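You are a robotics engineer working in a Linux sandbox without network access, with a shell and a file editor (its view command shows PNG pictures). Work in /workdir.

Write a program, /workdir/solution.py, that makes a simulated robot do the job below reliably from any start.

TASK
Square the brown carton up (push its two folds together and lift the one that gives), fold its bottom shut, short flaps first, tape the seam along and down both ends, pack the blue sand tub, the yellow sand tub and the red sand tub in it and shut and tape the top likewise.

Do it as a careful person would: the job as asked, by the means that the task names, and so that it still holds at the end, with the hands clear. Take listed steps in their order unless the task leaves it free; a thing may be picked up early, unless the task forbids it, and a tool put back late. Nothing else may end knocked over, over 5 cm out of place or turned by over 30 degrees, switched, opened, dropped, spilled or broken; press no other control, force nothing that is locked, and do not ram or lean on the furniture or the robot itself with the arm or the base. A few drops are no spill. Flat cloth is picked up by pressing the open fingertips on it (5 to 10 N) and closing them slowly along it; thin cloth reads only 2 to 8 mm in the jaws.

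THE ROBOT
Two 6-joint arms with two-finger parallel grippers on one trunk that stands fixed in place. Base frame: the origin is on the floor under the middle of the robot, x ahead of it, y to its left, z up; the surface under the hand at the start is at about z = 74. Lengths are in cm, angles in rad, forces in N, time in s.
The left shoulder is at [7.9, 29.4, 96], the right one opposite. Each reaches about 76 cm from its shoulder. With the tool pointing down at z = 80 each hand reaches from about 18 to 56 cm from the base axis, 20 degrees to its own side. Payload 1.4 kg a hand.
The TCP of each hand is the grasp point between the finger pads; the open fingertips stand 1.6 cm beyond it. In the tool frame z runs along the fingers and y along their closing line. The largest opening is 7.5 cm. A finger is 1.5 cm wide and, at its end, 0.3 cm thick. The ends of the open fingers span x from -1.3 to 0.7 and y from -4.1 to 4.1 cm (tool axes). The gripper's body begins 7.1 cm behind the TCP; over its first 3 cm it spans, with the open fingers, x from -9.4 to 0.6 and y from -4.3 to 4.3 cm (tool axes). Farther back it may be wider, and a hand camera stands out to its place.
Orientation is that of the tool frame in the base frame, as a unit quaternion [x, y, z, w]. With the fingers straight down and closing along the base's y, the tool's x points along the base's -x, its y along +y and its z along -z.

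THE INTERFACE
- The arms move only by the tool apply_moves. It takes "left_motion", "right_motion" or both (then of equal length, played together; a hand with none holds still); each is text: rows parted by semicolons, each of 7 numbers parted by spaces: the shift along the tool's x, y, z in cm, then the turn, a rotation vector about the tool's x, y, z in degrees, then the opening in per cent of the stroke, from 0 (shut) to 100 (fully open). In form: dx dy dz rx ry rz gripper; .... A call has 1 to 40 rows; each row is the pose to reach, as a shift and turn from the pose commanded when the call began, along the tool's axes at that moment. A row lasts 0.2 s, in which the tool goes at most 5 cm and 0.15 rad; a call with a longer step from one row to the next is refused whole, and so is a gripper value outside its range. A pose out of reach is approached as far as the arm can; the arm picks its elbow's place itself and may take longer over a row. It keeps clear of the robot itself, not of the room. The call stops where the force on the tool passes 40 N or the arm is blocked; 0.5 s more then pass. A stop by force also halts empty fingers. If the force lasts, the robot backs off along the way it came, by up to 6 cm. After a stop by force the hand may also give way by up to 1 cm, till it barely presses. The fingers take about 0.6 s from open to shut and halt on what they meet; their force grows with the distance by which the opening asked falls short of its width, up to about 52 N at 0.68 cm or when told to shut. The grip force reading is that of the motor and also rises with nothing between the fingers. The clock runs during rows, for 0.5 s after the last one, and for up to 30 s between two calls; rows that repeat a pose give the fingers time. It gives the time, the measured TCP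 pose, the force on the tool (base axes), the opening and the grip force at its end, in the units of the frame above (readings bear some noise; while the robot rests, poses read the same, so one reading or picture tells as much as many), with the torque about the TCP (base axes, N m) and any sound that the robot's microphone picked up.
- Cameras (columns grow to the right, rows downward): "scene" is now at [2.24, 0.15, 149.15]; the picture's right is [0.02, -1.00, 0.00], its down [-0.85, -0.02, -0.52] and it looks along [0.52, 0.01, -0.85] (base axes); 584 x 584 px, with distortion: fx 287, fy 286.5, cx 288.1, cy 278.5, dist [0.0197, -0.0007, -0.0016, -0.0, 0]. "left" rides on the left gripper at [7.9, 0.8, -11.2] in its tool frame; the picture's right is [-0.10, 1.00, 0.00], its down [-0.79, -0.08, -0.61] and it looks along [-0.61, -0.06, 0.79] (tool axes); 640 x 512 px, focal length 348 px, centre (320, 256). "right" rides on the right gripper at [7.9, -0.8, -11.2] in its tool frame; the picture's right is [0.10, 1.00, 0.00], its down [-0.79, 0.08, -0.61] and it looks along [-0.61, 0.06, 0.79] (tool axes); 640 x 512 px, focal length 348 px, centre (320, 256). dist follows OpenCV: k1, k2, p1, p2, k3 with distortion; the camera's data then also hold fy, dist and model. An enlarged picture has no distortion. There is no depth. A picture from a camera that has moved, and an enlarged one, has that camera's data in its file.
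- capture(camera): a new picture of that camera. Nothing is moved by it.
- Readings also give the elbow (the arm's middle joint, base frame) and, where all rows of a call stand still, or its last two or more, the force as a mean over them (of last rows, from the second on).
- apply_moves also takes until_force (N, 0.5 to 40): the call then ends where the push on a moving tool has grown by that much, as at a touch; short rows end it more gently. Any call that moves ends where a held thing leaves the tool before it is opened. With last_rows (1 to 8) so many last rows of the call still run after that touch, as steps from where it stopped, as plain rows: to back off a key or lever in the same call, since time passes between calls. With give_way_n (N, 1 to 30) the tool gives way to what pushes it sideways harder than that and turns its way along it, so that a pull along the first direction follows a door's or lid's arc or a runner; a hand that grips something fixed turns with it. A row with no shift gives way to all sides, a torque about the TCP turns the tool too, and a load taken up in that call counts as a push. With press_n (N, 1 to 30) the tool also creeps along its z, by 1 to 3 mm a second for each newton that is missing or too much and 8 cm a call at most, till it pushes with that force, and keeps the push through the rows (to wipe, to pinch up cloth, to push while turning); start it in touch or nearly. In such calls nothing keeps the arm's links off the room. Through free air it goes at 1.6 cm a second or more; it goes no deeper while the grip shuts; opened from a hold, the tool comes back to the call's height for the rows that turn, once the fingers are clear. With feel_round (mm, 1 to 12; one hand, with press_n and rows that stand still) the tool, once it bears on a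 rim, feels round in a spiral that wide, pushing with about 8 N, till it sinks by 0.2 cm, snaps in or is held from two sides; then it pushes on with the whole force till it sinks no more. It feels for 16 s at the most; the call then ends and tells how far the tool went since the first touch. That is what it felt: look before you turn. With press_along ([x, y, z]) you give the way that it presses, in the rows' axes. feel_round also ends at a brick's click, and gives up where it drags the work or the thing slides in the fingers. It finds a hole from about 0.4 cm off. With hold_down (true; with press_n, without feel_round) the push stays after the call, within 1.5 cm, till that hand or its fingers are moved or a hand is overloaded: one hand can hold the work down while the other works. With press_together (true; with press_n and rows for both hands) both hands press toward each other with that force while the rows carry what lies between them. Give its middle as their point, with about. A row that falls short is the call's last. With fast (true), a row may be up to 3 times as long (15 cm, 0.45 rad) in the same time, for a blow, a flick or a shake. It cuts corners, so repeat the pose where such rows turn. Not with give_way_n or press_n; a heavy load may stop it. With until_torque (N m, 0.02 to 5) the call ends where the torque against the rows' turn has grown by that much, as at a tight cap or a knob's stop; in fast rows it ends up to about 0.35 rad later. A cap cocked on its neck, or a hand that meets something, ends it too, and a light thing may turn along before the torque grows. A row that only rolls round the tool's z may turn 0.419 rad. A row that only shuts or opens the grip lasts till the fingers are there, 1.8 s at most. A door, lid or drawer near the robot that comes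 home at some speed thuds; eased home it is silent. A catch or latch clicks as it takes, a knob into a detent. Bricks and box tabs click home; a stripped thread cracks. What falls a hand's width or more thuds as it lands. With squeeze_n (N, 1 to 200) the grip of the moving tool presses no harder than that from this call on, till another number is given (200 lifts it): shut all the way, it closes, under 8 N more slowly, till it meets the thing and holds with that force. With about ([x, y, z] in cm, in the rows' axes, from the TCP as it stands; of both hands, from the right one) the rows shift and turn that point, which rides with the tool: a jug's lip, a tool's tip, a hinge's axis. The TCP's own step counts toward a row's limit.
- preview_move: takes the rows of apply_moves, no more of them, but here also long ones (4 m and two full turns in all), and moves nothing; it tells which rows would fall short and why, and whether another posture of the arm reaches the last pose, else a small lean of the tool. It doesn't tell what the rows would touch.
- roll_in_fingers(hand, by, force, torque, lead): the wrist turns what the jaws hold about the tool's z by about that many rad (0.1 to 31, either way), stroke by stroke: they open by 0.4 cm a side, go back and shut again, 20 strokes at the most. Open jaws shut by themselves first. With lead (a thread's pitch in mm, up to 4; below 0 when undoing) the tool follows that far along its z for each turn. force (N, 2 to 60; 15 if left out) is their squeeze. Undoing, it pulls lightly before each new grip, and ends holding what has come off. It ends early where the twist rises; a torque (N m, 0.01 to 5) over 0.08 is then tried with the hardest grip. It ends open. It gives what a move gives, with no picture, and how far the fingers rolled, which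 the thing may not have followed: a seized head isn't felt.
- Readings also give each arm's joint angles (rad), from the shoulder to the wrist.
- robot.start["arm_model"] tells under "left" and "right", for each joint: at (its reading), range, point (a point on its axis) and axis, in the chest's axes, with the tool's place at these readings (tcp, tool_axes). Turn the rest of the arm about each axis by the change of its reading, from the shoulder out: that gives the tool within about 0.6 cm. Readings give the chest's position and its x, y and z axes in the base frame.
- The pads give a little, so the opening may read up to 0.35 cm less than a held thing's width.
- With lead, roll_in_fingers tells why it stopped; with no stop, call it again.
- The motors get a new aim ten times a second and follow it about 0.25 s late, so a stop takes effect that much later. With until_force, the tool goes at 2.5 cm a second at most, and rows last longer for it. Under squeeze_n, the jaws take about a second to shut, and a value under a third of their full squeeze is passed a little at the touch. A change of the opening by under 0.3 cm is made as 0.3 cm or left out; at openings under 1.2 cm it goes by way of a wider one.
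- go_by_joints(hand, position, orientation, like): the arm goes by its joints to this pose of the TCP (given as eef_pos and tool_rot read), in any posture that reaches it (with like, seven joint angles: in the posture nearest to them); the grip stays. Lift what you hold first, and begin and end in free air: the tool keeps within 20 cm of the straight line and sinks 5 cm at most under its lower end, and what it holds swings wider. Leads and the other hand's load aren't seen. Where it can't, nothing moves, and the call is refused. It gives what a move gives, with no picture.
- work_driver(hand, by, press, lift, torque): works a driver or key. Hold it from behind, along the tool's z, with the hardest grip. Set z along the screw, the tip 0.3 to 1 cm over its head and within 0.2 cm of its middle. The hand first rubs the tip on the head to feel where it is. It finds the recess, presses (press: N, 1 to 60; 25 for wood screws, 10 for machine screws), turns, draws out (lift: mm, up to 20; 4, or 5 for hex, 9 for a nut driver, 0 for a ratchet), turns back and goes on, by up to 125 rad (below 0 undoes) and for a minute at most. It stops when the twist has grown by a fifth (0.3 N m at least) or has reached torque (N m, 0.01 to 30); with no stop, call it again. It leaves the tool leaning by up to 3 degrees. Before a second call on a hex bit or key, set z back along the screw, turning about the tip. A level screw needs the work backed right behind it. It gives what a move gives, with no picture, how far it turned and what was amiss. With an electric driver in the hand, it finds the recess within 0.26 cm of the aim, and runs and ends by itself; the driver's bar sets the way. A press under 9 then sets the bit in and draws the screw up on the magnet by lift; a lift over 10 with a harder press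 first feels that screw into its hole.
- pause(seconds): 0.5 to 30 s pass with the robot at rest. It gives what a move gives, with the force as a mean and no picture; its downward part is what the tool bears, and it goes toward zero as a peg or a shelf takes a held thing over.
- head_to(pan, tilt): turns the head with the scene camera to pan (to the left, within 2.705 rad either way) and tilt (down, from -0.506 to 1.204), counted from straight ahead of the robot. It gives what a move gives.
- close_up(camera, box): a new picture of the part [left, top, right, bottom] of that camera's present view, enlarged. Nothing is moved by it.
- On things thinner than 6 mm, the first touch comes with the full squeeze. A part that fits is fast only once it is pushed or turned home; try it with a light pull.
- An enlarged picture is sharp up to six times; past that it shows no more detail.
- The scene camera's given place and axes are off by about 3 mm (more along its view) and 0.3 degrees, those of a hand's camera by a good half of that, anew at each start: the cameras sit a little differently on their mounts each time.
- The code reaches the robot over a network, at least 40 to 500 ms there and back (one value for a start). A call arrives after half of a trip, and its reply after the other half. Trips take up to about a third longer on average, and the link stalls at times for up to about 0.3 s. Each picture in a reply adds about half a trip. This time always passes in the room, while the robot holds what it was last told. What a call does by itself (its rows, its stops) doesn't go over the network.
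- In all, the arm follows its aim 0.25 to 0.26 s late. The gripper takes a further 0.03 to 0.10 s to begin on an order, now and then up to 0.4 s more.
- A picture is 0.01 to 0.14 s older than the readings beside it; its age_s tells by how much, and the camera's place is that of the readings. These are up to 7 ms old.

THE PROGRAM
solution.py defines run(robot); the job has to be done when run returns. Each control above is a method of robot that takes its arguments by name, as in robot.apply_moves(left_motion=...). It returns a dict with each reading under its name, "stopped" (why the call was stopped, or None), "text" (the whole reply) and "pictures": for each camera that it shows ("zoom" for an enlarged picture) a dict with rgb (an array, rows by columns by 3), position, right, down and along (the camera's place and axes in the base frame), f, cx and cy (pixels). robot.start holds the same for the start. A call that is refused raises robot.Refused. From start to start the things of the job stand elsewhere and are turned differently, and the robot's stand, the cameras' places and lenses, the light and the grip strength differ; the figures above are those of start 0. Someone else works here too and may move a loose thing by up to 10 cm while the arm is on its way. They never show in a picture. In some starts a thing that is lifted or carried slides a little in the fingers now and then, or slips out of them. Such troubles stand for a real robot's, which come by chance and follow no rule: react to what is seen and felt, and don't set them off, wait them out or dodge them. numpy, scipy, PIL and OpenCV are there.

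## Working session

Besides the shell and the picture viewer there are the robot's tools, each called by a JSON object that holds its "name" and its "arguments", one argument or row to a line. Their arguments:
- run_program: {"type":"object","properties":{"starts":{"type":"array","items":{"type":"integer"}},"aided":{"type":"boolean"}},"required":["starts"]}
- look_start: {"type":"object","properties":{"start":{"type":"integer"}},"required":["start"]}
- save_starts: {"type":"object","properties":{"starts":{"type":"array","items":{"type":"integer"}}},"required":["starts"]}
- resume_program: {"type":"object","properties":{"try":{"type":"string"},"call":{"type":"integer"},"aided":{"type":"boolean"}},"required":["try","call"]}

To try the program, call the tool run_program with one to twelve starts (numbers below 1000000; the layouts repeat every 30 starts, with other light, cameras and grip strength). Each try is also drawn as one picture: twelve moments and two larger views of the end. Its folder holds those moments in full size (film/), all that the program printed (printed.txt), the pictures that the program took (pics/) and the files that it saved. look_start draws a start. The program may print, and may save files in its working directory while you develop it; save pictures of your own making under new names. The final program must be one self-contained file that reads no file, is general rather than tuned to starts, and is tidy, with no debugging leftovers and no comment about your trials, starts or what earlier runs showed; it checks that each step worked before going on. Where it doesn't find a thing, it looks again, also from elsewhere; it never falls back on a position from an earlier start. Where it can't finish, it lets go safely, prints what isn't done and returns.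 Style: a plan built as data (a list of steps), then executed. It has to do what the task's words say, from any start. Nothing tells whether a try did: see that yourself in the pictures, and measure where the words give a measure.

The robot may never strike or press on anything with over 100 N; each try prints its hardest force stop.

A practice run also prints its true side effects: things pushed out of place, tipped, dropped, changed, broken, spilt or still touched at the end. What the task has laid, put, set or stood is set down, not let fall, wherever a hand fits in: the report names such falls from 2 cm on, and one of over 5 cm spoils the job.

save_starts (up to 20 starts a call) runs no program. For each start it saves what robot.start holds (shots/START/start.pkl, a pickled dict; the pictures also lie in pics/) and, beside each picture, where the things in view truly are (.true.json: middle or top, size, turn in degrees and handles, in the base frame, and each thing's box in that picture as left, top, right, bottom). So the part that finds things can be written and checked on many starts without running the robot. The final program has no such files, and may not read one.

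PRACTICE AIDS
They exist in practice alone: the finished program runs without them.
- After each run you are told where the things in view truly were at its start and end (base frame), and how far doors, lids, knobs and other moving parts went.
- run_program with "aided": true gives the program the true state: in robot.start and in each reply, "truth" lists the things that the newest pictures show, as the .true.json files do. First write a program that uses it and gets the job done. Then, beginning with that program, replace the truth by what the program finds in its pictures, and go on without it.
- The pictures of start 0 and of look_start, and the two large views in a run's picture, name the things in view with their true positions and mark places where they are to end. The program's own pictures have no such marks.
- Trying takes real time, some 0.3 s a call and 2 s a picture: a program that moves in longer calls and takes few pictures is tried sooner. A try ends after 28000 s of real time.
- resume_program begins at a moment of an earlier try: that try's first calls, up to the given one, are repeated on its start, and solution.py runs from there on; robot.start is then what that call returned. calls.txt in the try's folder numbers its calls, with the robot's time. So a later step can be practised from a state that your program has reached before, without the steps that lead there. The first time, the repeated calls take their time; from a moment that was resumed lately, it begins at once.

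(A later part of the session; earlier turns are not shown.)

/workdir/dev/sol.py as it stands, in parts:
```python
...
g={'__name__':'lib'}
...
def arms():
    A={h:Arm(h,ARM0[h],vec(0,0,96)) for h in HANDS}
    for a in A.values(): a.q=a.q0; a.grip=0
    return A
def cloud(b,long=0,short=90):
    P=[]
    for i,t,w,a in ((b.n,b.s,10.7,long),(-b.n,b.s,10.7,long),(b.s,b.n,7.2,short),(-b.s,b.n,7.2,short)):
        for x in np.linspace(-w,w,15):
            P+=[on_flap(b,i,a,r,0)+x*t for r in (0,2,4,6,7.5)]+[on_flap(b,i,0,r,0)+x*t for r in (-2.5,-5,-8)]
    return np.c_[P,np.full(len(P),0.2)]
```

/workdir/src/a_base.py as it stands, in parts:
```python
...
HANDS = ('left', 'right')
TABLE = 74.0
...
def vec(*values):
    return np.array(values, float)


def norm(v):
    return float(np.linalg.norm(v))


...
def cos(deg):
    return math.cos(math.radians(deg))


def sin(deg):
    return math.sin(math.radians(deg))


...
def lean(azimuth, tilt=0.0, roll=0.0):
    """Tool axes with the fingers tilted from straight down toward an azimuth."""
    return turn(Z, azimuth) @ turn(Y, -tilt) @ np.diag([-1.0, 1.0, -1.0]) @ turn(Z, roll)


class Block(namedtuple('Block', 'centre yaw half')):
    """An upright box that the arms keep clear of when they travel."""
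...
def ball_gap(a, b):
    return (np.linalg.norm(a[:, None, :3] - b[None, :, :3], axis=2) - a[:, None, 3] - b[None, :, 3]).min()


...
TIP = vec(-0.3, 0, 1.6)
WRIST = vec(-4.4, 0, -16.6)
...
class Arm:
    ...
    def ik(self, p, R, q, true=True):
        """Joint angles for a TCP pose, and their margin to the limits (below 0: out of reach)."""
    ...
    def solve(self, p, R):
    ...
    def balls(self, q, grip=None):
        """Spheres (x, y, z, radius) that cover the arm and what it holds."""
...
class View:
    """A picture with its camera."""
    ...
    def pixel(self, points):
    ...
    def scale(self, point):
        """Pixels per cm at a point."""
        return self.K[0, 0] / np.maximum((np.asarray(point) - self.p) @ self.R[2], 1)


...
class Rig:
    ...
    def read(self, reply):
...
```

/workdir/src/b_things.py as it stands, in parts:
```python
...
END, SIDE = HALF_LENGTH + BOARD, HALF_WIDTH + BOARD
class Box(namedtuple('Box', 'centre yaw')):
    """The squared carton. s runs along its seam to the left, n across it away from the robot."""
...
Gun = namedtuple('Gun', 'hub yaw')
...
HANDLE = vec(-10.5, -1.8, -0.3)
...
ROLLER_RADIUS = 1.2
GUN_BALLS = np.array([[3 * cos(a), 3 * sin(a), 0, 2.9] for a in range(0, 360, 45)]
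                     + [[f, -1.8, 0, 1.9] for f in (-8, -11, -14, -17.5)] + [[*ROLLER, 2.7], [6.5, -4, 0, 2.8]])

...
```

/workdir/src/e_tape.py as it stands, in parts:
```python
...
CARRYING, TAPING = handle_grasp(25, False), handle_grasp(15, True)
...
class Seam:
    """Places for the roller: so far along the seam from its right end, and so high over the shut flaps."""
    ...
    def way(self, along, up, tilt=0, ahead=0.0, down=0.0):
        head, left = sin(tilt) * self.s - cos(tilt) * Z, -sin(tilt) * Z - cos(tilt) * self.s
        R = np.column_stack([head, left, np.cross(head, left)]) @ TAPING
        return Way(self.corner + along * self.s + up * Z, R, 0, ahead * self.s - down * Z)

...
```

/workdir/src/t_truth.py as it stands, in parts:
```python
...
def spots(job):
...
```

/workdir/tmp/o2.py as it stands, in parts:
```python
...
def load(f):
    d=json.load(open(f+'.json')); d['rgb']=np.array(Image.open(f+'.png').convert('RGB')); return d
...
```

```bash
cd /workdir && cat src/dev.py src/t_truth.py src/z_dev.py tmp/e.py dev/mk.sh dev/dry.py dev/sol.py dev/z.sh dev/corners.sh tmp/v.py
```

```text
# ---------------------------------------------------------------- DEV
import pickle, os, sys, traceback
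LOG = open('log.txt', 'a', buffering=1) if __name__ != 'lib' else sys.stdout
TRUTH = {}
DEV = dict(quiet=0, time=0, margin=9)
CAL28 = dict(left=[0.2,0.1,-0.2,6.8,-0.5,0.6,2.3,0,-0.6], right=[0.5,-0.3,1.3,1.6,1.3,-3,1,-0.1,0.3])


def log(*a):
    print(*a, file=LOG)


def dev_start(start):
    if 'arm_model' not in start:
        start = dict(start, arm_model=ARM0)
        start.setdefault('chest position', [0, 0, 96])
    return start


def dev_read(rig, r):
    DEV['time'] = r.get('time', DEV['time']); DEV['rig'] = rig
    for x in r.get('truth') or []:
        TRUTH[x['name']] = x


def dev_row(arm, q, margin):
    if margin < DEV['margin']:
        DEV['margin'] = margin; DEV['margin_q'] = (arm.name[0], np.round(q, 2).tolist(), f1(arm.fk(q)[0]))


def f1(v):
    return '(' + ' '.join('%.1f' % x for x in v) + ')'


def dev_moved(rig, part, r):
    extra = [l for l in r['text'].split('\n') if l and not l.startswith(('time', 'left_', 'right_', 'chest', 'head', 'left joints', 'right joints', 'truth'))]
    if not DEV['quiet'] or r['stopped'] or any(not e.startswith('heard') for e in extra):
        log('t%.0f' % r['time'], *['%s %s e%s%s w%.1f' % (a.name[0], f1(a.goal()), f1(a.at() - a.goal()), ' F' + f1(a.force) if a.force.any() else '', a.width) for a in part], r['stopped'] or '', *extra)


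def angles():
    ab = lambda n: ''.join(w[0].upper() if w == 'back' else w[0] for w in n.split()[2:])
    c = TRUTH.get('brown carton', {})
    log('   ANG', ' '.join('%s=%.0f' % (ab(n), t['now']) for n, t in sorted(TRUTH.items()) if 'now' in t), c.get('centre'), c.get('yaw'), c.get('tilt'))


def mark(job, name):
    rig = job.rig
    log('MARK', name, DEV['time'])
    st = dict(job={k: v for k, v in job.__dict__.items() if k != 'rig'}, blocks=rig.blocks, truth=TRUTH,
              arms={h: {k: getattr(a, k) for k in 'dq dp point weight weight_at held command aim grip force q'.split()} for h, a in rig.arms.items()})
    def plain(x):
        if isinstance(x, dict): return {k: plain(v) for k, v in x.items()}
        if isinstance(x, View): return None
        if isinstance(x, tuple) and hasattr(x, '_fields'): return ('NT', type(x).__name__, [plain(v) for v in x])
        if isinstance(x, list): return [plain(v) for v in x]
        return x
    with open('state_%s.pkl' % name, 'wb') as f:
        pickle.dump((DEV['time'], pickle.dumps(plain(st))), f)


def resume(job):
    if 'RESUME' not in globals():
        return None
    def rich(x):
        if isinstance(x, dict): return {k: rich(v) for k, v in x.items()}
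        if isinstance(x, tuple) and len(x) == 3 and isinstance(x[0], str) and x[0] == 'NT': return globals()[x[1]](*[rich(v) for v in x[2]])
        if isinstance(x, list): return [rich(v) for v in x]
        return x
    st = rich(pickle.loads(RESUME))
    job.__dict__.update(st['job']); job.rig.blocks = st['blocks']
    for h, d in st['arms'].items():
        job.rig.arms[h].__dict__.update(d)
    job.rig.look()
    return RESUME_AT


ARM0 = {'left': {'at': [0.32498, 0.30177, 0.0, 1.58598, 1.25926, 1.56957, 0.32655], 'range': [[-2.58309, 3.01942], [-1.53589, 2.05949], [0.0, 0.0], [0.03491, 3.05433], [-1.53589, 1.53589], [0.03491, 3.10669], [-2.05949, 2.05949]], 'point': [[6.0, 30.0, -4.09], [7.89, 29.36, 0.0], [7.89, 29.36, 0.0], [15.33, 26.85, 25.21], [39.16, 18.82, 23.27], [42.87, 17.58, 15.85], [39.11, 18.84, 12.34]], 'axis': [[0.0, 0.0, -1.0], [0.3194, 0.9476, 0.0], [0.0, 0.0, 0.0], [0.3194, 0.9476, 0.0], [0.3194, 0.9476, 0.0], [0.9476, -0.3193, -0.0055], [0.0055, -0.0006, 1.0]], 'slides': [False, False, False, False, False, False, False], 'tcp': [34.63, 18.84, -0.74], 'tool_axes': [[-1.0, -0.0014, 0.0055], [-0.0014, 1.0, 0.0006], [-0.0055, 0.0006, -1.0]]}, 'right': {'at': [0.59376, 0.36722, 0.0, 1.49767, 1.27531, 1.56678, 0.59446], 'range': [[-2.58309, 3.01942], [-1.53589, 2.05949], [0.0, 0.0], [0.03491, 3.05433], [-1.53589, 1.53589], [0.03491, 3.10669], [-2.05949, 2.05949]], 'point': [[6.0, -30.0, -4.09], [7.66, -28.88, 0.0], [7.66, -28.88, 0.0], [15.51, -23.58, 24.64], [36.39, -9.48, 23.28], [39.67, -7.27, 15.89], [36.39, -9.47, 12.35]], 'axis': [[0.0, 0.0, 1.0], [-0.5595, 0.8288, 0.0], [0.0, 0.0, 0.0], [-0.5595, 0.8288, 0.0], [-0.5595, 0.8288, 0.0], [-0.8288, -0.5595, -0.0015], [-0.001, 0.0042, -1.0]], 'slides': [False, False, False, False, False, False, False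], 'tcp': [31.98, -9.41, -0.74], 'tool_axes': [[-1.0, 0.0007, 0.001], [0.0007, 1.0, 0.0042], [-0.001, 0.0042, -1.0]]}}


def carton_parts(x, now):
    R = Rotation.from_rotvec(x[3:6]).as_matrix(); u, w, m = R[:, 0], R[:, 1], R[:, 2]
    d, e = cos(x[6]) * u + sin(x[6]) * m, -sin(x[6]) * u + cos(x[6]) * m
    out = {}
    for name, c, inward, h, ax in (('front', -7.5 * d, m, 5.05, u), ('back', 7.5 * d, -m, 5.05, u), ('left', -11 * u, -e, 4.7, d), ('right', 11 * u, e, 4.7, d)):
        c = x[:3] + c - 0.175 * inward
        out['brown carton' + ('' if name == 'front' else ' %s wall' % name)] = (c, None if name == 'front' else w)
        for end, k in (('top', 1), ('bottom', -1)):
            n = 'brown carton %s %s flap' % (name, end); f = now.get(n, 0)
            out[n] = (c + k * (h + 3.75 * cos(f)) * w + 3.75 * sin(f) * inward, ax)
    return out


def carton_truth(job):
    for k in [k for k in TRUTH if 'carton' in k]: del TRUTH[k]
    job.rig.look()
    view = job.rig.zoom(job.rig.blocks['carton'].centre if 'carton' in job.rig.blocks else vec(50, -22, 74), 24)
    T = {k: t for k, t in TRUTH.items() if 'carton' in k and 'centre' in t}
    now = {k: t['now'] for k, t in T.items() if 'now' in t}
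    def res(x):
        P = carton_parts(x, now); r = [0.003 * (x[6] - 90)]
        for k, t in T.items():
            r += list(P[k][0] - t['centre'])
            if 'axis' in t: r += list(10 * np.cross(P[k][1], t['axis']))
            if k.endswith('wall'): r.append(0.3 * (x[6] - (180 - t['now'] if 'back' in k else t['now'])))
        return r
    c0 = np.mean([t['centre'] for t in T.values()], 0)
    fit = min((least_squares(res, np.r_[c0, rotvec(turn(Z, yaw) @ turn(X, p)), 60]) for p in (0, -90, 180, 90) for yaw in (-90,)), key=lambda f: f.cost)
    x = fit.x; R = Rotation.from_rotvec(x[3:6]).as_matrix()
    s = R[:, 0] * np.sign(R[1, 0])
    log('CARTON', f1(x[:3]), 'yaw %.0f' % heading(s), 'w', f1(R[:, 1]), 'a %.0f' % x[6], 'cost %.2f' % fit.cost, len(T))
    angles()
    DEV['n'] = DEV.get('n', 0) + 1
    pickle.dump((view.__dict__, x, now, {h: a.balls(a.q) for h, a in job.rig.arms.items()}), open('box_%04d.pkl' % DEV['time'], 'wb'))
    return x[:3], heading(s), x[6]


def see_flat(job):
    C, yaw, a = carton_truth(job)
    return Box(level(C + 7.5 * toward(yaw), TABLE), yaw)


def see_box(job):
    C, yaw, a = carton_truth(job)
    return Box(C, yaw)


def see_gun(job):
    job.rig.look()
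    t = TRUTH['red tape gun']
    return Gun(vec(*t['centre']) + turn(Z, t['yaw']) @ vec(3.8, 0.95, 0), t['yaw'])


def see_tub(job, colour):
    job.rig.look()
    return vec(*TRUTH[colour + ' sand tub']['centre'])


def see_room(job):
    job.rig.look()
    t = [t for n, t in TRUTH.items() if 'shirt' in n][0]
    return round((t['centre'][0] - 17) / 5) * 5.0, Block(level(TRUTH['order tray']['centre'], TABLE), TRUTH['order tray']['yaw'], vec(9.5, 9.5, 4.6))


def free_spot(job, x, y, yaw, length, width):
    """The place nearest to (x, y), to the right of the tray, where an outline of these half sizes is clear of it."""
    corners = [(a, b, 0) for a in np.linspace(-length, length, 13) for b in np.linspace(-width, width, 13)] @ turn(Z, yaw).T
    while job.rig.blocks['tray'].gap(np.c_[corners + (x, y, TABLE), np.zeros(len(corners))]).min() < 1.2:
        y -= 0.25
    return vec(x, y, TABLE)


def survey(job):
    rig = job.rig
    for h, a in rig.arms.items():
        a.dq, a.dp = np.radians(CAL28[h][:6]), vec(*CAL28[h][6:9])
        rig.settle(a)
    job.edge, rig.blocks['tray'] = see_room(job)
    rig.blocks['table'] = Block(vec(job.edge + 50, 0, TABLE - 10), 0, vec(50, 120, 10))
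    rig.blocks['back'] = Block(vec(job.edge + 58, 0, TABLE), 0, vec(20, 120, 60))
    park(job)
    rig.face(-0.35, 0.95)
    job.gun_home = job.gun = see_gun(job)
    rig.blocks['gun'] = gun_block(job.gun)
    spots(job)


def spots(job):
    home = job.gun_home.hub
    y = max(-20.5, home[1] + 27.5)
    job.flat = Box(free_spot(job, max(52, job.edge + 16), max(-19, home[1] + 35), 90, 11.4, 12.6), 90)
    job.bench = free_spot(job, max(46, job.edge + 10), y, 90, END, SIDE + 1.5)
    job.taping = free_spot(job, max(48, job.edge + 11), y, TAPING_YAW, END, SIDE)
    job.gun_rest = Gun(vec(max(53, job.edge + 14), job.taping[1] - 24, GUN_HEIGHT), 52)
    log('SPOTS', f1(job.flat.centre), f1(job.bench), f1(job.taping))


def gun_truth(job, seam):
    t = TRUTH.get('red tape gun')
    if t and not DEV.get('dry'):
        p, R = seam.arm.fk(seam.arm.q)
        c = p + R @ ((vec(-3.8, -0.95, 0) - HANDLE) @ TAPING)
        e = vec(*t['centre']) - c
        log('   GUN true-model s %.1f n %.1f z %.1f' % (e @ seam.s, e @ seam.n, e[2]), t.get('yaw'), t.get('tilt'))


class Job:
    def __init__(self, robot):
        self.rig = Rig(robot)


def run(robot):
    job = Job(robot)
    at = resume(job)
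    names = [n for n, f in STEPS]
    try:
        for n, f in STEPS[names.index(at) + 1 if at in names else 0:]:
            log('==', n)
            f(job)
            mark(job, n)
            if n == STOP: break
    except Trouble as e:
        log('TROUBLE', e, [(f.name, f.lineno) for f in traceback.extract_tb(e.__traceback__)][1:])
        if DEV.get('dry'): raise
    try:
        job.rig.look(); angles(); job.rig.zoom(job.bench + 8 * Z, 24)
    except Exception as e:
        log(repr(e))
STEPS = [('survey', survey), ('square', square), ('stand', stand), ('spread', spread), ('short', fold_short_flaps), ('long', fold_long_flaps), ('turn', turn_for_taping),
         ('spots', spots), ('ready', ready_gun), ('gun', pick_up_gun), ('hold', hold_flaps), ('start', start_strip), ('anchor', anchor), ('end', end_strip), ('down', put_down_gun)]
STOP = None
#!/bin/bash
# usage: [R=018:mark] [N=lines] dev/mk.sh extra files...   (dev build + dry run)
cd /workdir; cat src/a_base.py src/dev.py src/b_things.py src/d_carton.py src/e_*.py src/t_truth.py src/z_dev.py "$@" > solution.py 2>/dev/null
if [ -n "$R" ]; then python3 - "$R" <<'P'
import sys,glob,pickle
t,m=sys.argv[1].split(':')
d=sorted(glob.glob('runs/%s*'%t))[0]
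tm,st=pickle.load(open('%s/state_%s.pkl'%(d,m),'rb'))
calls=[l.split() for l in open(d+'/calls.txt') if l.split() and l.split()[0].isdigit()]
c=[int(l[0]) for l in calls if float(l[1])<=tm+0.051][-1]
open('solution.py','a').write('\nRESUME = %r\nRESUME_AT = %r\n'%(st,m))
print('resume try',d[5:],'call',c)
P
fi
python3 -m py_compile solution.py
./py dev/dry.py 2>&1 | cut -c1-400 | tail -${N:-2}
import sys,os,pickle,time,traceback
import numpy as np
from scipy.spatial.transform import Rotation as Rot
os.makedirs('/tmp/dry',exist_ok=True); os.chdir('/tmp/dry')
g={'__name__':'lib'}; exec(compile(open('/workdir/solution.py').read(),'solution.py','exec'),g)
HANDS=g['HANDS']; vec=g['vec']; Z=g['Z']; Box=g['Box']
class Fake:
    class Refused(Exception): pass
    def __init__(s):
        s.start=pickle.load(open('/workdir/shots/28/start.pkl','rb'))
        s.now=dict(s.start); s.now['stopped']=None; s.now['text']=''
        s.kin={h:g['Arm'](h,s.start['arm_model'][h],vec(0,0,96)) for h in HANDS}
        s.q={h:s.kin[h].q0.copy() for h in HANDS}
        s.cmd={h:s.kin[h].chain(s.q[h])[:2] for h in HANDS}
        s.gap=99; s.rows={h:[] for h in HANDS}; s.true={}
    def put(s,h,p,R,q):
        s.q[h]=q; s.cmd[h]=(p,R); s.now[h+'_eef_pos']=p; s.now[h+'_tool_rot']=Rot.from_matrix(R).as_quat(); s.now[h+'_joint angles']=np.insert(q,2,0)
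    def apply_moves(s,**k):
        rows={h:[np.array(r.split(),float) for r in k[h+'_motion'].split(';')] for h in HANDS if h+'_motion' in k}
        base=dict(s.cmd); n=len(next(iter(rows.values()))); arms=g['DEV']['rig'].arms; worst=99
        for i in range(n):
            for h in rows:
                r=rows[h][i]; p0,R0=base[h]; prev=s.cmd[h]
                p=p0+R0@r[:3]; R=R0@Rot.from_rotvec(np.radians(r[3:6])).as_matrix()
                assert np.linalg.norm(p-prev[0])<=5.001 and np.linalg.norm(g['rotvec'](prev[1].T@R))<=.1501,'step'
                s.put(h,p,R,s.kin[h].ik(p,R,s.q[h])[0]); s.now[h+'_width']=round(max(r[6]*.075,g['DEV'].get('width',{}).get(h,0)),2)
            if s.rows:
                for h in rows: s.true[h]=s.rows[h].pop(0)
            worst=min(worst,g['ball_gap'](*[arms[h].balls(s.true.get(h,s.q[h])) for h in HANDS]))
        for h in rows:
            p,R=s.kin[h].chain(s.true[h])[:2]; s.now[h+'_eef_pos']=p; s.now[h+'_tool_rot']=Rot.from_matrix(R).as_quat(); s.now[h+'_joint angles']=np.insert(s.true[h],2,0)
        if worst<3: print('   arms gap %.1f'%worst)
        s.gap=min(s.gap,worst)
        s.now['time']+=n*.2+.5
        return dict(s.now,text='')
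    def pause(s,seconds): s.now['time']+=seconds; return dict(s.now)
    def capture(s,camera): return dict(s.now,pictures={camera:s.start['pictures'][camera]})
    def close_up(s,camera,box): return dict(s.now,pictures={'zoom':s.start['pictures'][camera]})
    def head_to(s,**k): return dict(s.now)
r=Fake()
dr=g['dev_row']
g['dev_row']=lambda a,q,m:(dr(a,q,m),r.rows[a.name].append(q))
if 'RESUME' in g:
    st=pickle.loads(g['RESUME'])
    for h in HANDS:
        a=st['arms'][h]; r.put(h,*a['command'],r.kin[h].ik(*a['command'],a['q'])[0])
    r.start=dict(r.now,pictures=r.start['pictures'])
def see_box(job):
    b=job.rig.blocks['carton']
    if hasattr(job,'box'): return job.box
    if abs(b.half[2]-15.8)<.01: return Box(g['level'](b.centre,81.85),b.yaw)
    return Box(g['level'](b.centre,86.65),b.yaw)
LAY=pickle.load(open('/workdir/dev/layouts.pkl','rb'))[int(os.environ.get('L',28))]
D=vec(*LAY['d'],0)
g.update(see_room=lambda job:(35+D[0],g['Block'](vec(*LAY['tray'][:2],74),LAY['tray'][2],vec(9.5,9.5,4.6))),see_flat=lambda job:job.flat,see_box=see_box,
  see_gun=lambda job:getattr(job,'gun',None) or g['Gun'](vec(59.7,-53.6,76.9)+D,0),angles=lambda:0,mark=lambda j,n:print('   margin %.2f'%g['DEV']['margin'],g['DEV']['margin_q'] if g['DEV']['margin']<.12 else '') or g['DEV'].update(margin=9),
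  see_tub=lambda job,c:vec(*LAY['tubs'][c]))
if 'Seam' in g:
    real=g['Seam'].roller
    def roller(m):
        a,u=real(m); F=m.arm.force; fs=F@m.s; E=2*g['END']
        if fs>2: return (-1.2,u) if u<.4 else (1.0,1.2)
        if F[2]<-2: return (a,1.2) if a<E+.4 else (E+1.2,-1.5)
        if fs<-2: return E+1.2,u
        return a,u
    g['Seam'].roller=roller
g['DEV']['dry']=True
t=time.time()
try: g['run'](r); print('DRY OK arms gap %.1f'%r.gap,'time',round(r.now['time']),'cpu %.1f'%(time.time()-t))
except Exception as e: print('DRY FAIL',repr(e),[(f.name,f.lineno) for f in traceback.extract_tb(e.__traceback__)][1:])
import sys,pickle,itertools
g={'__name__':'lib'}
exec(compile(open('/workdir/solution.py').read(),'solution.py','exec'),g)
globals().update({k:v for k,v in g.items() if not k.startswith('__')})
np.set_printoptions(precision=2,suppress=True,linewidth=200)
def arms():
    A={h:Arm(h,ARM0[h],vec(0,0,96)) for h in HANDS}
    for a in A.values(): a.q=a.q0; a.grip=0
    return A
def cloud(b,long=0,short=90):
    P=[]
    for i,t,w,a in ((b.n,b.s,10.7,long),(-b.n,b.s,10.7,long),(b.s,b.n,7.2,short),(-b.s,b.n,7.2,short)):
        for x in np.linspace(-w,w,15):
            P+=[on_flap(b,i,a,r,0)+x*t for r in (0,2,4,6,7.5)]+[on_flap(b,i,0,r,0)+x*t for r in (-2.5,-5,-8)]
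    return np.c_[P,np.full(len(P),0.2)]
#!/bin/bash
cd /workdir; D=$(ls -d runs/* | tail -1); echo $D; date; cut -c1-${2:-200} $D/log.txt | tail -${1:-80}
./py dev/mont.py tmp/m.png ${3:-4} ${4:-400} $D/pics/*zoom.png
#!/bin/bash
# dry-run solution.py (built without R) on the corner layouts
cd /workdir; printf '%s\n' ${@:-28 14 23 17 8 25 27 0} | xargs -P2 -I{} bash -c 'echo "L={}: $(L={} ./py dev/dry.py 2>&1 | grep -v "^t[0-9]\|^TROUBLE" | awk -f dev/corners.awk | tr "\n" " " | cut -c1-700)"'
from sol import *
import cv2,json
from PIL import Image
st=pickle.loads(pickle.load(open('runs/042_start28/state_anchor_edge.pkl','rb'))[1])
A=arms()
for h in HANDS: A[h].__dict__.update(st['arms'][h])
bl,br=[A[h].balls(A[h].q) for h in HANDS]
D=np.linalg.norm(bl[:,None,:3]-br[None,:,:3],axis=2)-bl[:,None,3]-br[None,:,3]
for k in np.argsort(D.ravel())[:6]:
    i,j=np.unravel_index(k,D.shape); print(i,j,round(D[i,j],1),bl[i],br[j])
print(A['left'].q,A['right'].q, len(bl),len(br))
im=Image.open('runs/042_start28/film/09_432s.png').convert('RGB'); print(im.size)
j=json.load(open('runs/042_start28/pics/132_scene.json')); print({k:v for k,v in j.items()})
j=j.get('camera',j)
im=np.array(im.resize((1168,1168),Image.LANCZOS))
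v=View(dict(j,rgb=im,f=j.get('f',j.get('fx'))))
for b,c in ((bl,(0,255,0)),(br,(255,0,255))):
    for x in b:
        cv2.circle(im,tuple(int(t) for t in 2*v.pixel(x[:3])),int(2*x[3]*v.scale(x[:3])),c,1)
Image.fromarray(im[150:950,100:1000]).save('tmp/m.png')
```

```bash
cd /workdir && tail -45 runs/042_start28/log.txt | cut -c1-220; ls runs/042_start28/pics | tail -20; ls runs/042_start28/film; cat > tmp/v.py <<'E'
from sol import *
import cv2,json
from PIL import Image
st=pickle.loads(pickle.load(open('runs/042_start28/state_anchor_edge.pkl','rb'))[1])
A=arms()
for h in HANDS: A[h].__dict__.update(st['arms'][h])
bl,br=[A[h].balls(A[h].q) for h in HANDS]
D=np.linalg.norm(bl[:,None,:3]-br[None,:,:3],axis=2)-bl[:,None,3]-br[None,:,3]
for k in np.argsort(D.ravel())[:6]:
    i,j=np.unravel_index(k,D.shape); print(i,j,round(D[i,j],1),bl[i],br[j])
print(A['left'].q,A['right'].q, len(bl),len(br))
im0=np.array(Image.open('runs/042_start28/pics/155_zoom.png').convert('RGB')); print(im0.shape)
j=json.load(open('runs/042_start28/pics/155_zoom.json'))
j=j.get('camera',j)
im=im0.copy()
v=View(dict(j,rgb=im,f=j.get('f',j.get('fx'))))
for b,c in ((bl,(0,255,0)),(br,(255,0,255))):
    for x in b:
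        cv2.circle(im,tuple(int(t) for t in v.pixel(x[:3])),int(x[3]*v.scale(x[:3])),c,1)
Image.fromarray(np.hstack([im0,im])).save('tmp/m.png')
E
./py tmp/v.py
```

```text
MARK anchor_edge 424.4
t426 (21.3 -0.1 -57.0 0.0 4.5) -> s 20.92 z -0.03 n -0.07  rip
t427 (21.8 -0.1 -57.0 0.0 4.5) -> s 21.29 z -0.01 n -0.18 
t428 (22.3 -0.1 -57.0 0.0 4.5) -> s 21.74 z -0.01 n -0.22 
t429 (22.8 -0.1 -57.0 0.0 4.5) -> s 21.89 z -0.02 n -0.49 
t430 (23.3 -0.1 -57.0 0.0 4.5) -> s 21.97 z 0.01 n -0.87 
t431 r (40.9 -10.7 91.9) e(0.1 -2.1 0.1) F(0.0 0.0 -4.5) w2.2  the left forearm leant on something, up to 4 N
t431 (23.8 -0.1 -57.0 0.0 4.5) -> s 22.10 z -0.01 n -1.30 
t432 r (40.6 -10.4 91.9) e(-0.2 -2.9 0.1) F(0.0 0.0 -4.5) w2.2  the left forearm leant on something, up to 5 N
t432 (24.3 -0.1 -57.0 0.0 4.5) -> s 22.23 z 0.01 n -1.97 
t433 r (40.3 -10.0 91.9) e(-0.3 -3.4 0.1) F(0.0 0.0 -4.5) w2.2  the left forearm leant on something, up to 6 N
t433 (24.8 -0.1 -57.0 0.0 4.5) -> s 22.38 z -0.01 n -2.33 
t434 r (40.0 -9.6 91.9) e(-0.4 -3.9 0.1) F(0.0 0.0 -4.5) w2.2  the left forearm leant on something, up to 7 N
t434 (25.3 -0.1 -57.0 0.0 4.5) -> s 22.46 z 0.03 n -2.74 
t435 r (39.7 -9.2 91.9) e(-0.4 -4.5 0.1) F(0.0 0.0 -4.5) w2.2  the left forearm leant on something, up to 8 N
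t435 (25.8 -0.1 -57.0 0.0 4.5) -> s 22.59 z 0.03 n -3.12 
t436 r (39.4 -8.8 91.9) e(-0.4 -4.9 0.1) F(0.0 0.0 -4.5) w2.2  the left forearm leant on something, up to 9 N
t436 (26.3 -0.1 -57.0 0.0 4.5) -> s 22.75 z 0.02 n -3.41 
t437 r (39.0 -8.4 91.9) e(-0.4 -5.4 0.1) F(0.0 0.0 -4.5) w2.2  the left forearm leant on something, up to 10 N
t437 (26.8 -0.1 -57.0 0.0 4.5) -> s 22.85 z 0.07 n -3.74 
t438 r (38.7 -8.0 91.9) e(-0.5 -5.8 0.1) F(0.0 0.0 -4.5) w2.2  the left forearm leant on something, up to 10 N
t438 (27.3 -0.1 -57.0 0.0 4.5) -> s 23.05 z 0.02 n -4.03 
t440 r (41.4 -11.3 89.9) e(0.4 -3.1 2.2) F(1.6 -2.0 0.0) w2.2  the left forearm leant on something, up to 10 N
t440 (23.1 -2.1 -57.0 -2.5 0.0) -> s 20.42 z 0.08 n -1.64 
t441 (20.4 -2.1 -57.0 -3.8 0.0) -> s 17.22 z 0.07 n -2.15  snap
t444 (17.2 -7.8 -57.0 -3.8) -> s 12.50 z -0.34 n -0.85  rip
   ANG Bbf=90 Btf=1 Bw=91 fbf=90 ftf=0 lbf=90 ltf=-0 lw=89 rbf=91 rtf=-0 rw=89 [42.7, -25.1, 86.6] -51.0 90
   GUN true-model s 0.5 n 0.4 z 1.0 -53.0 94
t445 (17.2 -7.8 -47.0 -3.8) -> s 11.35 z -0.20 n 0.12  rip
t446 (17.2 -7.8 -40.0 -3.8) -> s 11.09 z -0.07 n 0.92 
t448 (17.2 -7.8 -33.0 -3.8) -> s 10.68 z 0.09 n 2.10 
t451 (19.7 1.9 -57.0) -> s 19.27 z 2.21 n 0.06  snap, rip
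t454 (-6.0 2.9) -> s -5.99 z 2.81 n 0.17  snap
t457 l (50.6 -13.3 96.9) e(0.2 0.0 0.6) w0.0 
t464 l (22.0 42.0 97.0) e(0.0 -0.1 0.0) w0.0 
MARK end 463.7
== down
t470 r (48.0 -53.9 80.6) e(0.3 -0.0 0.3) w2.2 
t472 r (48.0 -53.9 76.9) e(0.5 0.0 0.8) w2.2 
t473 r (48.0 -53.9 76.6) e(0.6 0.0 0.7) w2.2 
t474 r (48.0 -53.9 76.6) e(0.4 -0.1 0.5) w5.3 
t476 r (46.8 -55.3 83.4) e(0.1 0.1 -0.3) w5.3 
t481 r (20.0 -50.0 97.0) e(0.4 0.1 -0.0) w5.3 
MARK down 480.7
   ANG Bbf=90 Btf=1 Bw=91 fbf=90 ftf=0 lbf=90 ltf=-0 lw=89 rbf=91 rtf=-0 rw=89 [42.7, -25.1, 86.6] -51.0 90
123_zoom.json
123_zoom.png
124_scene.json
124_scene.png
132_scene.json
132_scene.png
133_zoom.json
133_zoom.png
135_zoom.json
135_zoom.png
147_zoom.json
147_zoom.png
155_zoom.json
155_zoom.png
173_zoom.json
173_zoom.png
188_scene.json
188_scene.png
189_zoom.json
189_zoom.png
00_173s.png
01_199s.png
02_230s.png
03_292s.png
04_326s.png
05_343s.png
06_365s.png
07_366s.png
08_388s.png
09_432s.png
10_457s.png
11_482s.png
10 17 3.8 [ 49.04  -6.09 100.32   2.6 ] [ 41.16 -10.94 101.09   2.9 ]
3 29 3.8 [ 50.42 -12.24  92.89   1.1 ] [ 42.9  -13.15  91.92   2.7 ]
0 29 3.8 [ 50.42 -12.24  92.89   1.1 ] [ 42.9  -13.15  91.92   2.7 ]
10 24 4.2 [ 49.04  -6.09 100.32   2.6 ] [39.97 -9.45 99.8   2.9 ]
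10 18 4.2 [ 49.04  -6.09 100.32   2.6 ] [ 41.43 -11.28 103.34   2.9 ]
8 18 4.6 [ 50.7   -7.36 102.17   2.6 ] [ 41.43 -11.28 103.34   2.9 ]
[ 0.59  0.97  0.81  0.56  0.84 -0.07] [ 1.16 -0.2   2.36 -0.44  2.26 -0.83] 34 48
(584, 584, 3)
```

View /workdir/tmp/m.png

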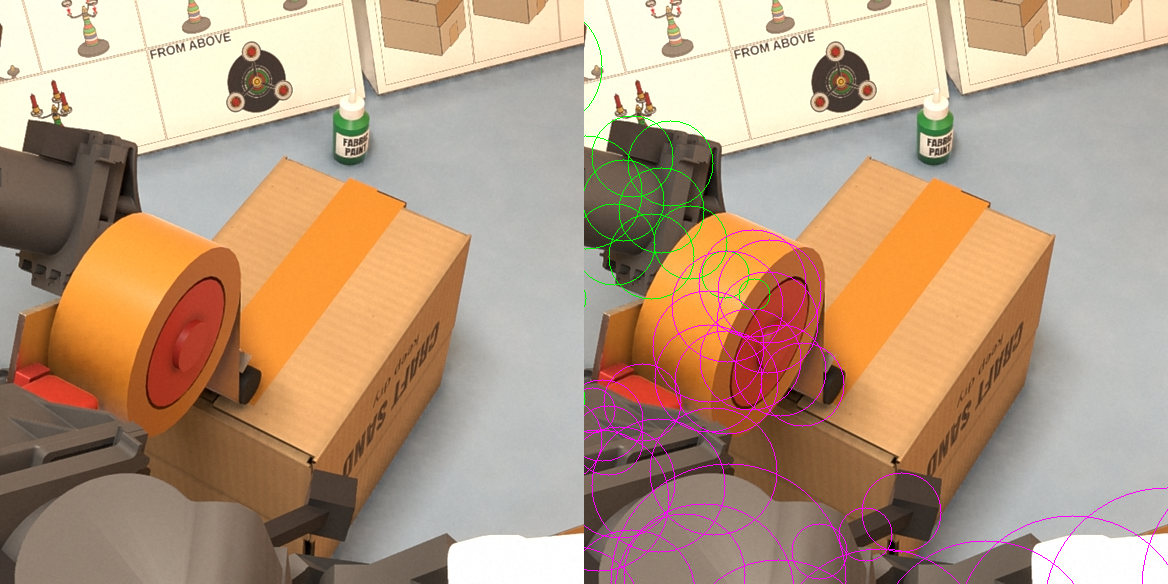

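```bash
cd /workdir && cat tmp/s.py; cat > tmp/l.py <<'E'
from sol import *
L=pickle.load(open('dev/layouts.pkl','rb'))
class J: pass
for i in range(30):
    l=L[i]; j=J(); j.rig=J(); D=vec(*l['d'],0)
    j.rig.blocks={'tray':Block(vec(*l['tray'][:2],74),l['tray'][2],vec(9.5,9.5,4.6))}; j.edge=35+D[0]; j.gun_home=Gun(vec(59.7,-53.6,76.9)+D,0)
    g['log']=lambda *a:0
    spots(j); print(i,l['d'],np.round(l['tray'],0),'flat',j.flat.centre[:2],'bench',j.bench[:2],'tap',j.taping[:2], 'dL %.0f'%norm(j.taping[:2]-(6,30)))
E
./py tmp/l.py
```

```text
from sol import *
A=arms()
CASES=[Box(vec(45,-20,86.65),90),Box(vec(50,-21,86.65),90),Box(vec(46,-23.3,86.65),90),Box(vec(46,-20,79.4),90),Box(vec(50,-21,79.4),90)]
KEEP=[2,5,*range(6,34)]
ANG=(-30,0,30,60,95)
def hand(h,az,tilt,roll,du,cases=CASES):
    a=A[h]; out=[];m=9;gc=9
    for b in cases:
        i=b.n if h=='left' else -b.n; R=lean(az,tilt,roll); bs=[]
        a.q=a.q0
        for ang,r in [(-25,11.5)]+[(x,6.2) for x in ANG]:
            q,mm=a.solve(on_flap(b,i,ang,r,.7)+du*b.s-R@TIP,R); m=min(m,mm); a.q=q
            if mm<0.1: return None
            bl=a.balls(q,0); bs.append(bl)
            if r<7: gc=min(gc,ball_gap(bl[[2,5,*range(6,len(bl))]],CL[(tuple(b.centre),ang)]))
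        out.append(bs[1:])
    return m,gc,out
CL={(tuple(b.centre),ang):cloud(b,ang) for b in CASES for ang in ANG}
def gaps(l,r): return np.array([min(ball_gap(x[k][KEEP],y[k][KEEP]) for x,y in zip(l[2],r[2])) for k in range(len(ANG))])
for pl,pr in (((-55,47,0),(60,45,0)),((-65,52,-30),(60,49,-60))):
    l,r=hand('left',*pl,5,CASES[:1]),hand('right',*pr,5,CASES[:1]); print(pl,pr,l[:2],r[:2],gaps(l,r))
for du in (5,):
    Ls={p:x for p in itertools.product((-45,-55,-65,-75),(50,58,65),(-90,-60,-30,0,30,60,90)) if (x:=hand('left',*p,du)) and x[1]>0.6}
    Rs={p:x for p in itertools.product((40,55,70,85),(42,50,58,65),(-90,-60,-30,0,30,60,90)) if (x:=hand('right',*p,du)) and x[1]>0.6}
    res=sorted(((gaps(l,r).min(),pl,pr,l[:2],r[:2]) for pl,l in Ls.items() for pr,r in Rs.items()),reverse=True)
    print(du,len(Ls),len(Rs))
    for x in res[:6]+[x for x in res if x[1][1]<=58 and x[2][1]<=58][:8]+[x for x in res if x[1][1]<=58 and x[2][1]<=50][:4]: print(round(x[0],1),x[1],x[2],np.array(x[3]),np.array(x[4]))
0 [-5, 5] [ 51.  16. -88.] flat [ 52.  -13.6] bench [ 46.  -20.5] tap [ 48.  -20.5] dL 66
1 [0, 0] [ 53.   9. -89.] flat [ 52.  -18.6] bench [ 46.  -20.5] tap [ 48.  -20.5] dL 66
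2 [5, 0] [  52.   10. -107.] flat [ 56.  -18.6] bench [ 50.  -20.5] tap [ 51.  -20.5] dL 68
3 [0, 0] [ 52.  10. -77.] flat [ 52.  -18.6] bench [ 46.  -20.5] tap [ 48.  -20.5] dL 66
4 [0, 0] [ 56.   9. -93.] flat [ 52.  -18.6] bench [ 46.  -20.5] tap [ 48.  -20.5] dL 66
5 [-5, 10] [  51.   18. -104.] flat [52.  -8.6] bench [ 46.  -16.1] tap [ 48.  -16.1] dL 62
6 [0, 0] [ 52.  10. -95.] flat [ 52.  -18.6] bench [ 46.  -20.5] tap [ 48.  -20.5] dL 66
7 [-5, 0] [ 54.  10. -80.] flat [ 52.  -18.6] bench [ 46.  -20.5] tap [ 48.  -20.5] dL 66
8 [5, 5] [ 58.  14. -90.] flat [ 56.  -13.6] bench [ 50.  -20.5] tap [ 51.  -20.5] dL 68
9 [0, -5] [ 54.   4. -89.] flat [ 52. -19.] bench [ 46.  -20.5] tap [ 48. -21.] dL 66
10 [-5, 5] [ 48.  16. -81.] flat [ 52.  -13.6] bench [ 46.  -20.5] tap [ 48.  -20.5] dL 66
11 [0, -5] [ 53.   5. -77.] flat [ 52.  -19.5] bench [ 46.  -20.5] tap [ 48.  -21.5] dL 66
12 [-5, 5] [ 48.  16. -85.] flat [ 52.  -13.6] bench [ 46.  -20.5] tap [ 48.  -20.5] dL 66
13 [0, 0] [ 53.  10. -76.] flat [ 52.  -18.6] bench [ 46.  -20.5] tap [ 48.  -20.5] dL 66
14 [0, -10] [ 54.  -1. -90.] flat [ 52.   -23.25] bench [ 46.   -23.25] tap [ 48.  -25.5] dL 70
15 [0, -5] [ 53.   5. -92.] flat [ 52. -19.] bench [ 46.  -20.5] tap [ 48.  -20.5] dL 66
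16 [0, 0] [  53.    9. -107.] flat [ 52.  -18.6] bench [ 46.  -20.5] tap [ 48.  -20.5] dL 66
17 [5, -5] [ 55.   4. -69.] flat [ 56. -21.] bench [ 50. -21.] tap [ 51.   -23.25] dL 70
18 [0, 0] [ 52.  11. -80.] flat [ 52.  -18.6] bench [ 46.  -20.5] tap [ 48.  -20.5] dL 66
19 [5, 5] [  57.   13. -101.] flat [ 56.  -13.6] bench [ 50.  -20.5] tap [ 51.  -20.5] dL 68
20 [5, 0] [ 54.   9. -91.] flat [ 56.  -18.6] bench [ 50.  -20.5] tap [ 51.  -20.5] dL 68
21 [0, 0] [ 50.  10. -97.] flat [ 52.  -18.6] bench [ 46.  -20.5] tap [ 48.  -20.5] dL 66
22 [0, 5] [ 51.  13. -92.] flat [ 52.  -13.6] bench [ 46.  -20.5] tap [ 48.  -20.5] dL 66
23 [-5, -10] [ 53.  -0. -94.] flat [ 52. -23.] bench [ 46.  -22.5] tap [ 48.  -24.5] dL 69
24 [0, 0] [ 54.   9. -84.] flat [ 52.  -18.6] bench [ 46.  -20.5] tap [ 48.  -20.5] dL 66
25 [-5, 10] [ 48.  19. -90.] flat [52.  -8.6] bench [ 46.  -16.1] tap [ 48.  -16.1] dL 62
26 [0, 0] [  54.    9. -103.] flat [ 52.  -18.6] bench [ 46.  -20.5] tap [ 48.  -20.5] dL 66
27 [0, 10] [  53.   20. -111.] flat [52.  -8.6] bench [ 46.  -16.1] tap [ 48.  -16.1] dL 62
28 [0, 0] [ 54.   9. -90.] flat [ 52.  -18.6] bench [ 46.  -20.5] tap [ 48.  -20.5] dL 66
29 [0, 0] [ 54.   9. -90.] flat [ 52.  -18.6] bench [ 46.  -20.5] tap [ 48.  -20.5] dL 66
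```

```bash
cd /workdir && python3 - <<'E'
s=open('src/b_things.py').read()
s=s.replace("""GUN_BALLS = np.array([[3 * cos(a), 3 * sin(a), 0, 2.9] for a in range(0, 360, 45)]
""","""GUN_BALLS = np.array([[3.9 * cos(a), 3.9 * sin(a), z, 1.8] for a in range(0, 360, 36) for z in (-1.4, 1.4)] + [[0, 0, 0, 3.4]]
""")
open('src/b_things.py','w').write(s)
E
dev/mk.sh tmp/e.py; cat > tmp/s.py <<'E'
from sol import *
A=arms(); L,Rr=A['left'],A['right']
Rr.held=np.c_[(GUN_BALLS[:, :3] - HANDLE) @ TAPING, GUN_BALLS[:, 3]]; Rr.grip=30
class J: pass
def gunpath(b,far):
    j=J(); j.rig=J(); j.rig.right=Rr; j.box=b; sm=Seam(j); E=2*END
    out=[];m=9; Rr.q=Rr.q0
    for pl in [(-1.2,-6.5,0),(-1.2,1.2,0),(7,1.2,0),(11.5,1.2,far/3),(16,1.2,far*2/3),(20,1.2,far),(E+1.2,1.2,far),(E+1.2,-3,far),(E+1.2,-6.5,far)]:
        w=sm.way(*pl); q,mm=Rr.solve(w.p-w.R@Rr.point,w.R); Rr.q=q; m=min(m,mm); out.append(Rr.balls(q))
    return m,np.vstack(out[2:])
C=[(48,-20.5),(51,-20.5),(48,-25.5),(51,-23.25),(48,-16.1)]
for yaw in (120,128,136,144):
  for far in (-57,-50):
    print('yaw',yaw,'far',far)
    for z in (86.65,79.4):
      row=[]
      for c in C:
        b=Box(vec(*c,z),yaw); m,G=gunpath(b,far); best=(-9,)
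        if far==-57:
          cl=cloud(b,90,90)
          for ds,az,tilt,roll in itertools.product((0,2.5,5,7.5),(-65,-80,-95,-110),(55,65,75),(-90,-60,-30,0,30,60)):
            R=lean(az,tilt,roll); p=b.rim+ds*b.s+6.2*b.n+.35*Z
            w=p-R@TIP+R@WRIST
            if norm(w[:2]-(6,30))>58: continue
            q,mm=L.ik(p-R@TIP,R,np.array([.59,.97,.81,.56,.84,0]))
            if mm<0.1: continue
            bl=L.balls(q,0); gp=ball_gap(bl,G)
            if gp>best[0] and ball_gap(bl[6:],cl)>1 and bl[:,2].min()>TABLE+5: best=(round(gp,1),ds,az,tilt,roll)
        row.append('%.2f %s'%(m,best if best[0]>-9 else ''))
      print('  ',z,' | '.join(row))
E
time ./py tmp/s.py
```

```text
   margin 0.38 
DRY OK arms gap 1.0 time 416 cpu 4.1
yaw 120 far -57
   86.65 0.63 (np.float64(2.4), 7.5, -95, 75, -60) | 0.71 (np.float64(1.9), 7.5, -95, 75, -90) | 0.61 (np.float64(3.3), 7.5, -110, 75, 30) | 0.70 (np.float64(2.1), 7.5, -95, 75, -30) | 0.59 (np.float64(1.0), 7.5, -95, 75, -90)
   79.4 0.58 (np.float64(3.1), 7.5, -95, 75, -30) | 0.57 (np.float64(2.0), 7.5, -95, 75, -60) | 0.48 (np.float64(3.3), 7.5, -110, 75, 0) | 0.51 (np.float64(2.2), 7.5, -95, 75, -30) | 0.59 (np.float64(2.4), 7.5, -95, 75, 0)
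yaw 120 far -50
   86.65 0.71  | 0.75  | 0.62  | 0.70  | 0.67 
   79.4 0.67  | 0.68  | 0.48  | 0.62  | 0.67 
yaw 128 far -57
   86.65 0.59 (np.float64(3.4), 5, -110, 75, 30) | 0.63 (np.float64(3.4), 7.5, -110, 75, 30) | 0.41 (np.float64(3.5), 2.5, -110, 75, 60) | 0.53 (np.float64(3.4), 7.5, -110, 75, 30) | 0.69 (np.float64(3.2), 5, -95, 75, 0)
   79.4 0.46 (np.float64(3.4), 5, -110, 75, 30) | 0.45 (np.float64(3.4), 7.5, -110, 75, 30) | 0.29 (np.float64(3.5), 2.5, -110, 75, 60) | 0.40 (np.float64(3.4), 7.5, -110, 75, 30) | 0.54 (np.float64(3.3), 5, -95, 75, 0)
yaw 128 far -50
   86.65 0.60  | 0.63  | 0.45  | 0.56  | 0.71 
   79.4 0.46  | 0.51  | 0.28  | 0.41  | 0.63 
yaw 136 far -57
   86.65 0.40 (np.float64(3.6), 2.5, -110, 75, 30) | 0.43 (np.float64(3.5), 7.5, -110, 75, 30) | 0.24 (np.float64(3.6), 2.5, -110, 75, 60) | 0.34 (np.float64(3.5), 7.5, -110, 75, 30) | 0.55 (np.float64(3.6), 2.5, -110, 75, 30)
   79.4 0.27 (np.float64(3.6), 2.5, -110, 75, 30) | 0.31 (np.float64(3.5), 5, -110, 75, 30) | 0.09 (np.float64(3.6), 2.5, -110, 75, 60) | 0.21 (np.float64(3.5), 5, -110, 75, 30) | 0.42 (np.float64(3.6), 2.5, -110, 75, 30)
yaw 136 far -50
   86.65 0.43  | 0.47  | 0.31  | 0.40  | 0.57 
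   79.4 0.26  | 0.31  | 0.10  | 0.22  | 0.43 
yaw 144 far -57
   86.65 0.23 (np.float64(3.7), 2.5, -110, 75, 30) | -0.08 (np.float64(3.5), 7.5, -110, 75, 30) | -0.08 (np.float64(3.7), 2.5, -110, 75, 60) | -0.12 (np.float64(3.5), 7.5, -110, 75, 30) | 0.36 (np.float64(3.7), 2.5, -110, 75, 30)
   79.4 0.07 (np.float64(3.7), 2.5, -110, 75, 30) | 0.10 (np.float64(3.5), 7.5, -110, 75, 30) | -0.20 (np.float64(3.7), 2.5, -110, 75, 60) | 0.01 (np.float64(3.5), 7.5, -110, 75, 30) | 0.23 (np.float64(3.7), 2.5, -110, 75, 30)
yaw 144 far -50
   86.65 0.30  | -0.08  | -0.08  | -0.12  | 0.41 
   79.4 0.09  | 0.13  | -0.10  | 0.06  | 0.23 
real	0m19.821s
user	0m18.897s
sys	0m1.124s
```

```bash
cd /workdir && python3 - <<'E'
s=open('tmp/s.py').read()
s=s[:s.index('for yaw in')]+'''
KEEP=[2,5,*range(6,34)]
for yaw in (124,128,132):
    far=-55
    cases=[Box(vec(*c,z),yaw) for c in C for z in (86.65,79.4)]
    G=[gunpath(b,far) for b in cases]; CL=[cloud(b,90,90) for b in cases]
    print('yaw',yaw,min(x[0] for x in G))
    res=[]
    for ds,az,tilt,roll in itertools.product((4,6,8),(-95,-102,-110,-118),(62,68,74,80),(-90,-60,-30,0,30,60,90)):
        R=lean(az,tilt,roll); gp=[];m=9;gc=9;zz=99
        for b,(_,g_),cl in zip(cases,G,CL):
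            p=b.rim+ds*b.s+6.2*b.n+.35*Z
            q,mm=L.ik(p-R@TIP,R,np.array([.59,.97,.81,.56,.84,0]))
            m=min(m,mm)
            if mm<0.1: break
            bl=L.balls(q,0); gp.append(ball_gap(bl[KEEP],g_)); gc=min(gc,ball_gap(bl[6:],cl)); zz=min(zz,(bl[:,2]-bl[:,3]).min()-TABLE)
        if m>=.1 and gc>1: res.append((round(min(gp),1),ds,az,tilt,roll,round(m,2),round(gc,1),round(zz,1)))
    for r in sorted(res,reverse=True)[:8]: print('  ',*r)
    for r in sorted([x for x in res if x[3]<70],reverse=True)[:3]: print('  *',*r)
'''
open('tmp/s.py','w').write(s)
E
time ./py tmp/s.py
```

```text
yaw 124 0.3916069345117852
   3.2 8 -102 80 0 0.22 5.2 2.9
   3.1 8 -95 80 -30 0.31 5.4 4.0
   3.0 8 -102 74 0 0.31 5.4 4.5
   2.9 8 -95 74 -30 0.38 5.6 5.6
   2.8 8 -102 80 30 0.22 5.0 4.0
   2.7 8 -95 68 -30 0.47 5.8 7.2
   2.6 8 -95 80 0 0.32 5.2 2.9
   2.6 8 -95 74 -60 0.37 5.4 8.6
  * 2.7 8 -95 68 -30 0.47 5.8 7.2
  * 2.4 8 -95 68 -60 0.41 5.5 10.1
  * 2.4 8 -102 68 0 0.37 5.6 6.1
yaw 128 0.2877731303398776
   4.7 8 -95 80 -30 0.32 5.5 4.0
   4.5 8 -95 80 0 0.33 5.2 2.9
   4.5 8 -95 74 -30 0.39 5.7 5.6
   4.5 8 -102 80 0 0.22 5.3 2.9
   4.1 8 -95 74 0 0.4 5.4 4.5
   4.1 8 -95 68 -30 0.47 5.9 7.2
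   4.1 8 -102 74 0 0.31 5.4 4.5
   4.0 8 -95 74 -60 0.38 5.5 8.6
  * 4.1 8 -95 68 -30 0.47 5.9 7.2
  * 3.6 8 -95 68 -60 0.46 5.6 10.1
  * 3.6 8 -95 68 -90 0.45 5.3 9.7
yaw 132 0.1860726082693489
   6.0 8 -95 80 -30 0.32 5.5 4.0
   5.9 8 -95 74 -30 0.39 5.7 5.6
   5.8 8 -102 80 0 0.23 5.3 2.9
   5.6 8 -95 80 -60 0.31 5.5 7.1
   5.5 8 -95 68 -30 0.48 5.9 7.2
   5.4 8 -95 74 -60 0.38 5.6 8.6
   5.4 8 -102 74 0 0.31 5.5 4.5
   5.3 8 -95 80 -90 0.3 5.3 7.4
  * 5.5 8 -95 68 -30 0.48 5.9 7.2
  * 5.1 8 -95 68 -60 0.46 5.7 10.1
  * 4.8 8 -95 62 -30 0.57 6.2 8.8
real	0m11.526s
user	0m11.081s
sys	0m0.636s
```

```bash
cd /workdir && sed -i 's/for yaw in (124,128,132):/for yaw in (130,133):/; s/itertools.product((4,6,8),(-95,-102,-110,-118),(62,68,74,80),(-90,-60,-30,0,30,60,90))/itertools.product((5,6.5),(-88,-92,-96,-100),(62,68,74),(-60,-45,-30,-15,0))/' tmp/s.py && ./py tmp/s.py
```

```text
yaw 130 0.2366284089397923
   5.0 6.5 -92 74 -15 0.45 4.6 4.8
   4.9 6.5 -88 74 -30 0.51 4.7 5.6
   4.9 6.5 -88 74 -45 0.5 4.9 6.9
   4.8 6.5 -92 74 -30 0.44 4.8 5.6
   4.7 6.5 -88 68 -45 0.57 5.1 8.4
   4.6 6.5 -88 74 -15 0.52 4.5 4.8
   4.6 6.5 -88 74 -60 0.49 4.7 8.6
   4.6 6.5 -96 74 -15 0.39 4.7 4.8
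  * 4.7 6.5 -88 68 -45 0.57 5.1 8.4
  * 4.5 6.5 -88 68 -30 0.58 5.1 7.2
  * 4.5 6.5 -92 68 -15 0.53 4.9 6.4
yaw 133 0.16104404848470333
   5.9 6.5 -92 74 -30 0.45 4.9 5.6
   5.8 6.5 -88 74 -45 0.5 5.0 6.9
   5.7 6.5 -96 74 -15 0.39 4.8 4.8
   5.6 6.5 -92 74 -45 0.44 5.1 6.9
   5.5 6.5 -92 74 -15 0.45 4.7 4.8
   5.5 6.5 -92 74 -60 0.43 5.1 8.6
   5.5 6.5 -92 68 -30 0.52 5.2 7.2
   5.4 6.5 -88 68 -45 0.57 5.3 8.4
  * 5.5 6.5 -92 68 -30 0.52 5.2 7.2
  * 5.4 6.5 -88 68 -45 0.57 5.3 8.4
  * 5.2 6.5 -92 68 -45 0.52 5.5 8.4
```

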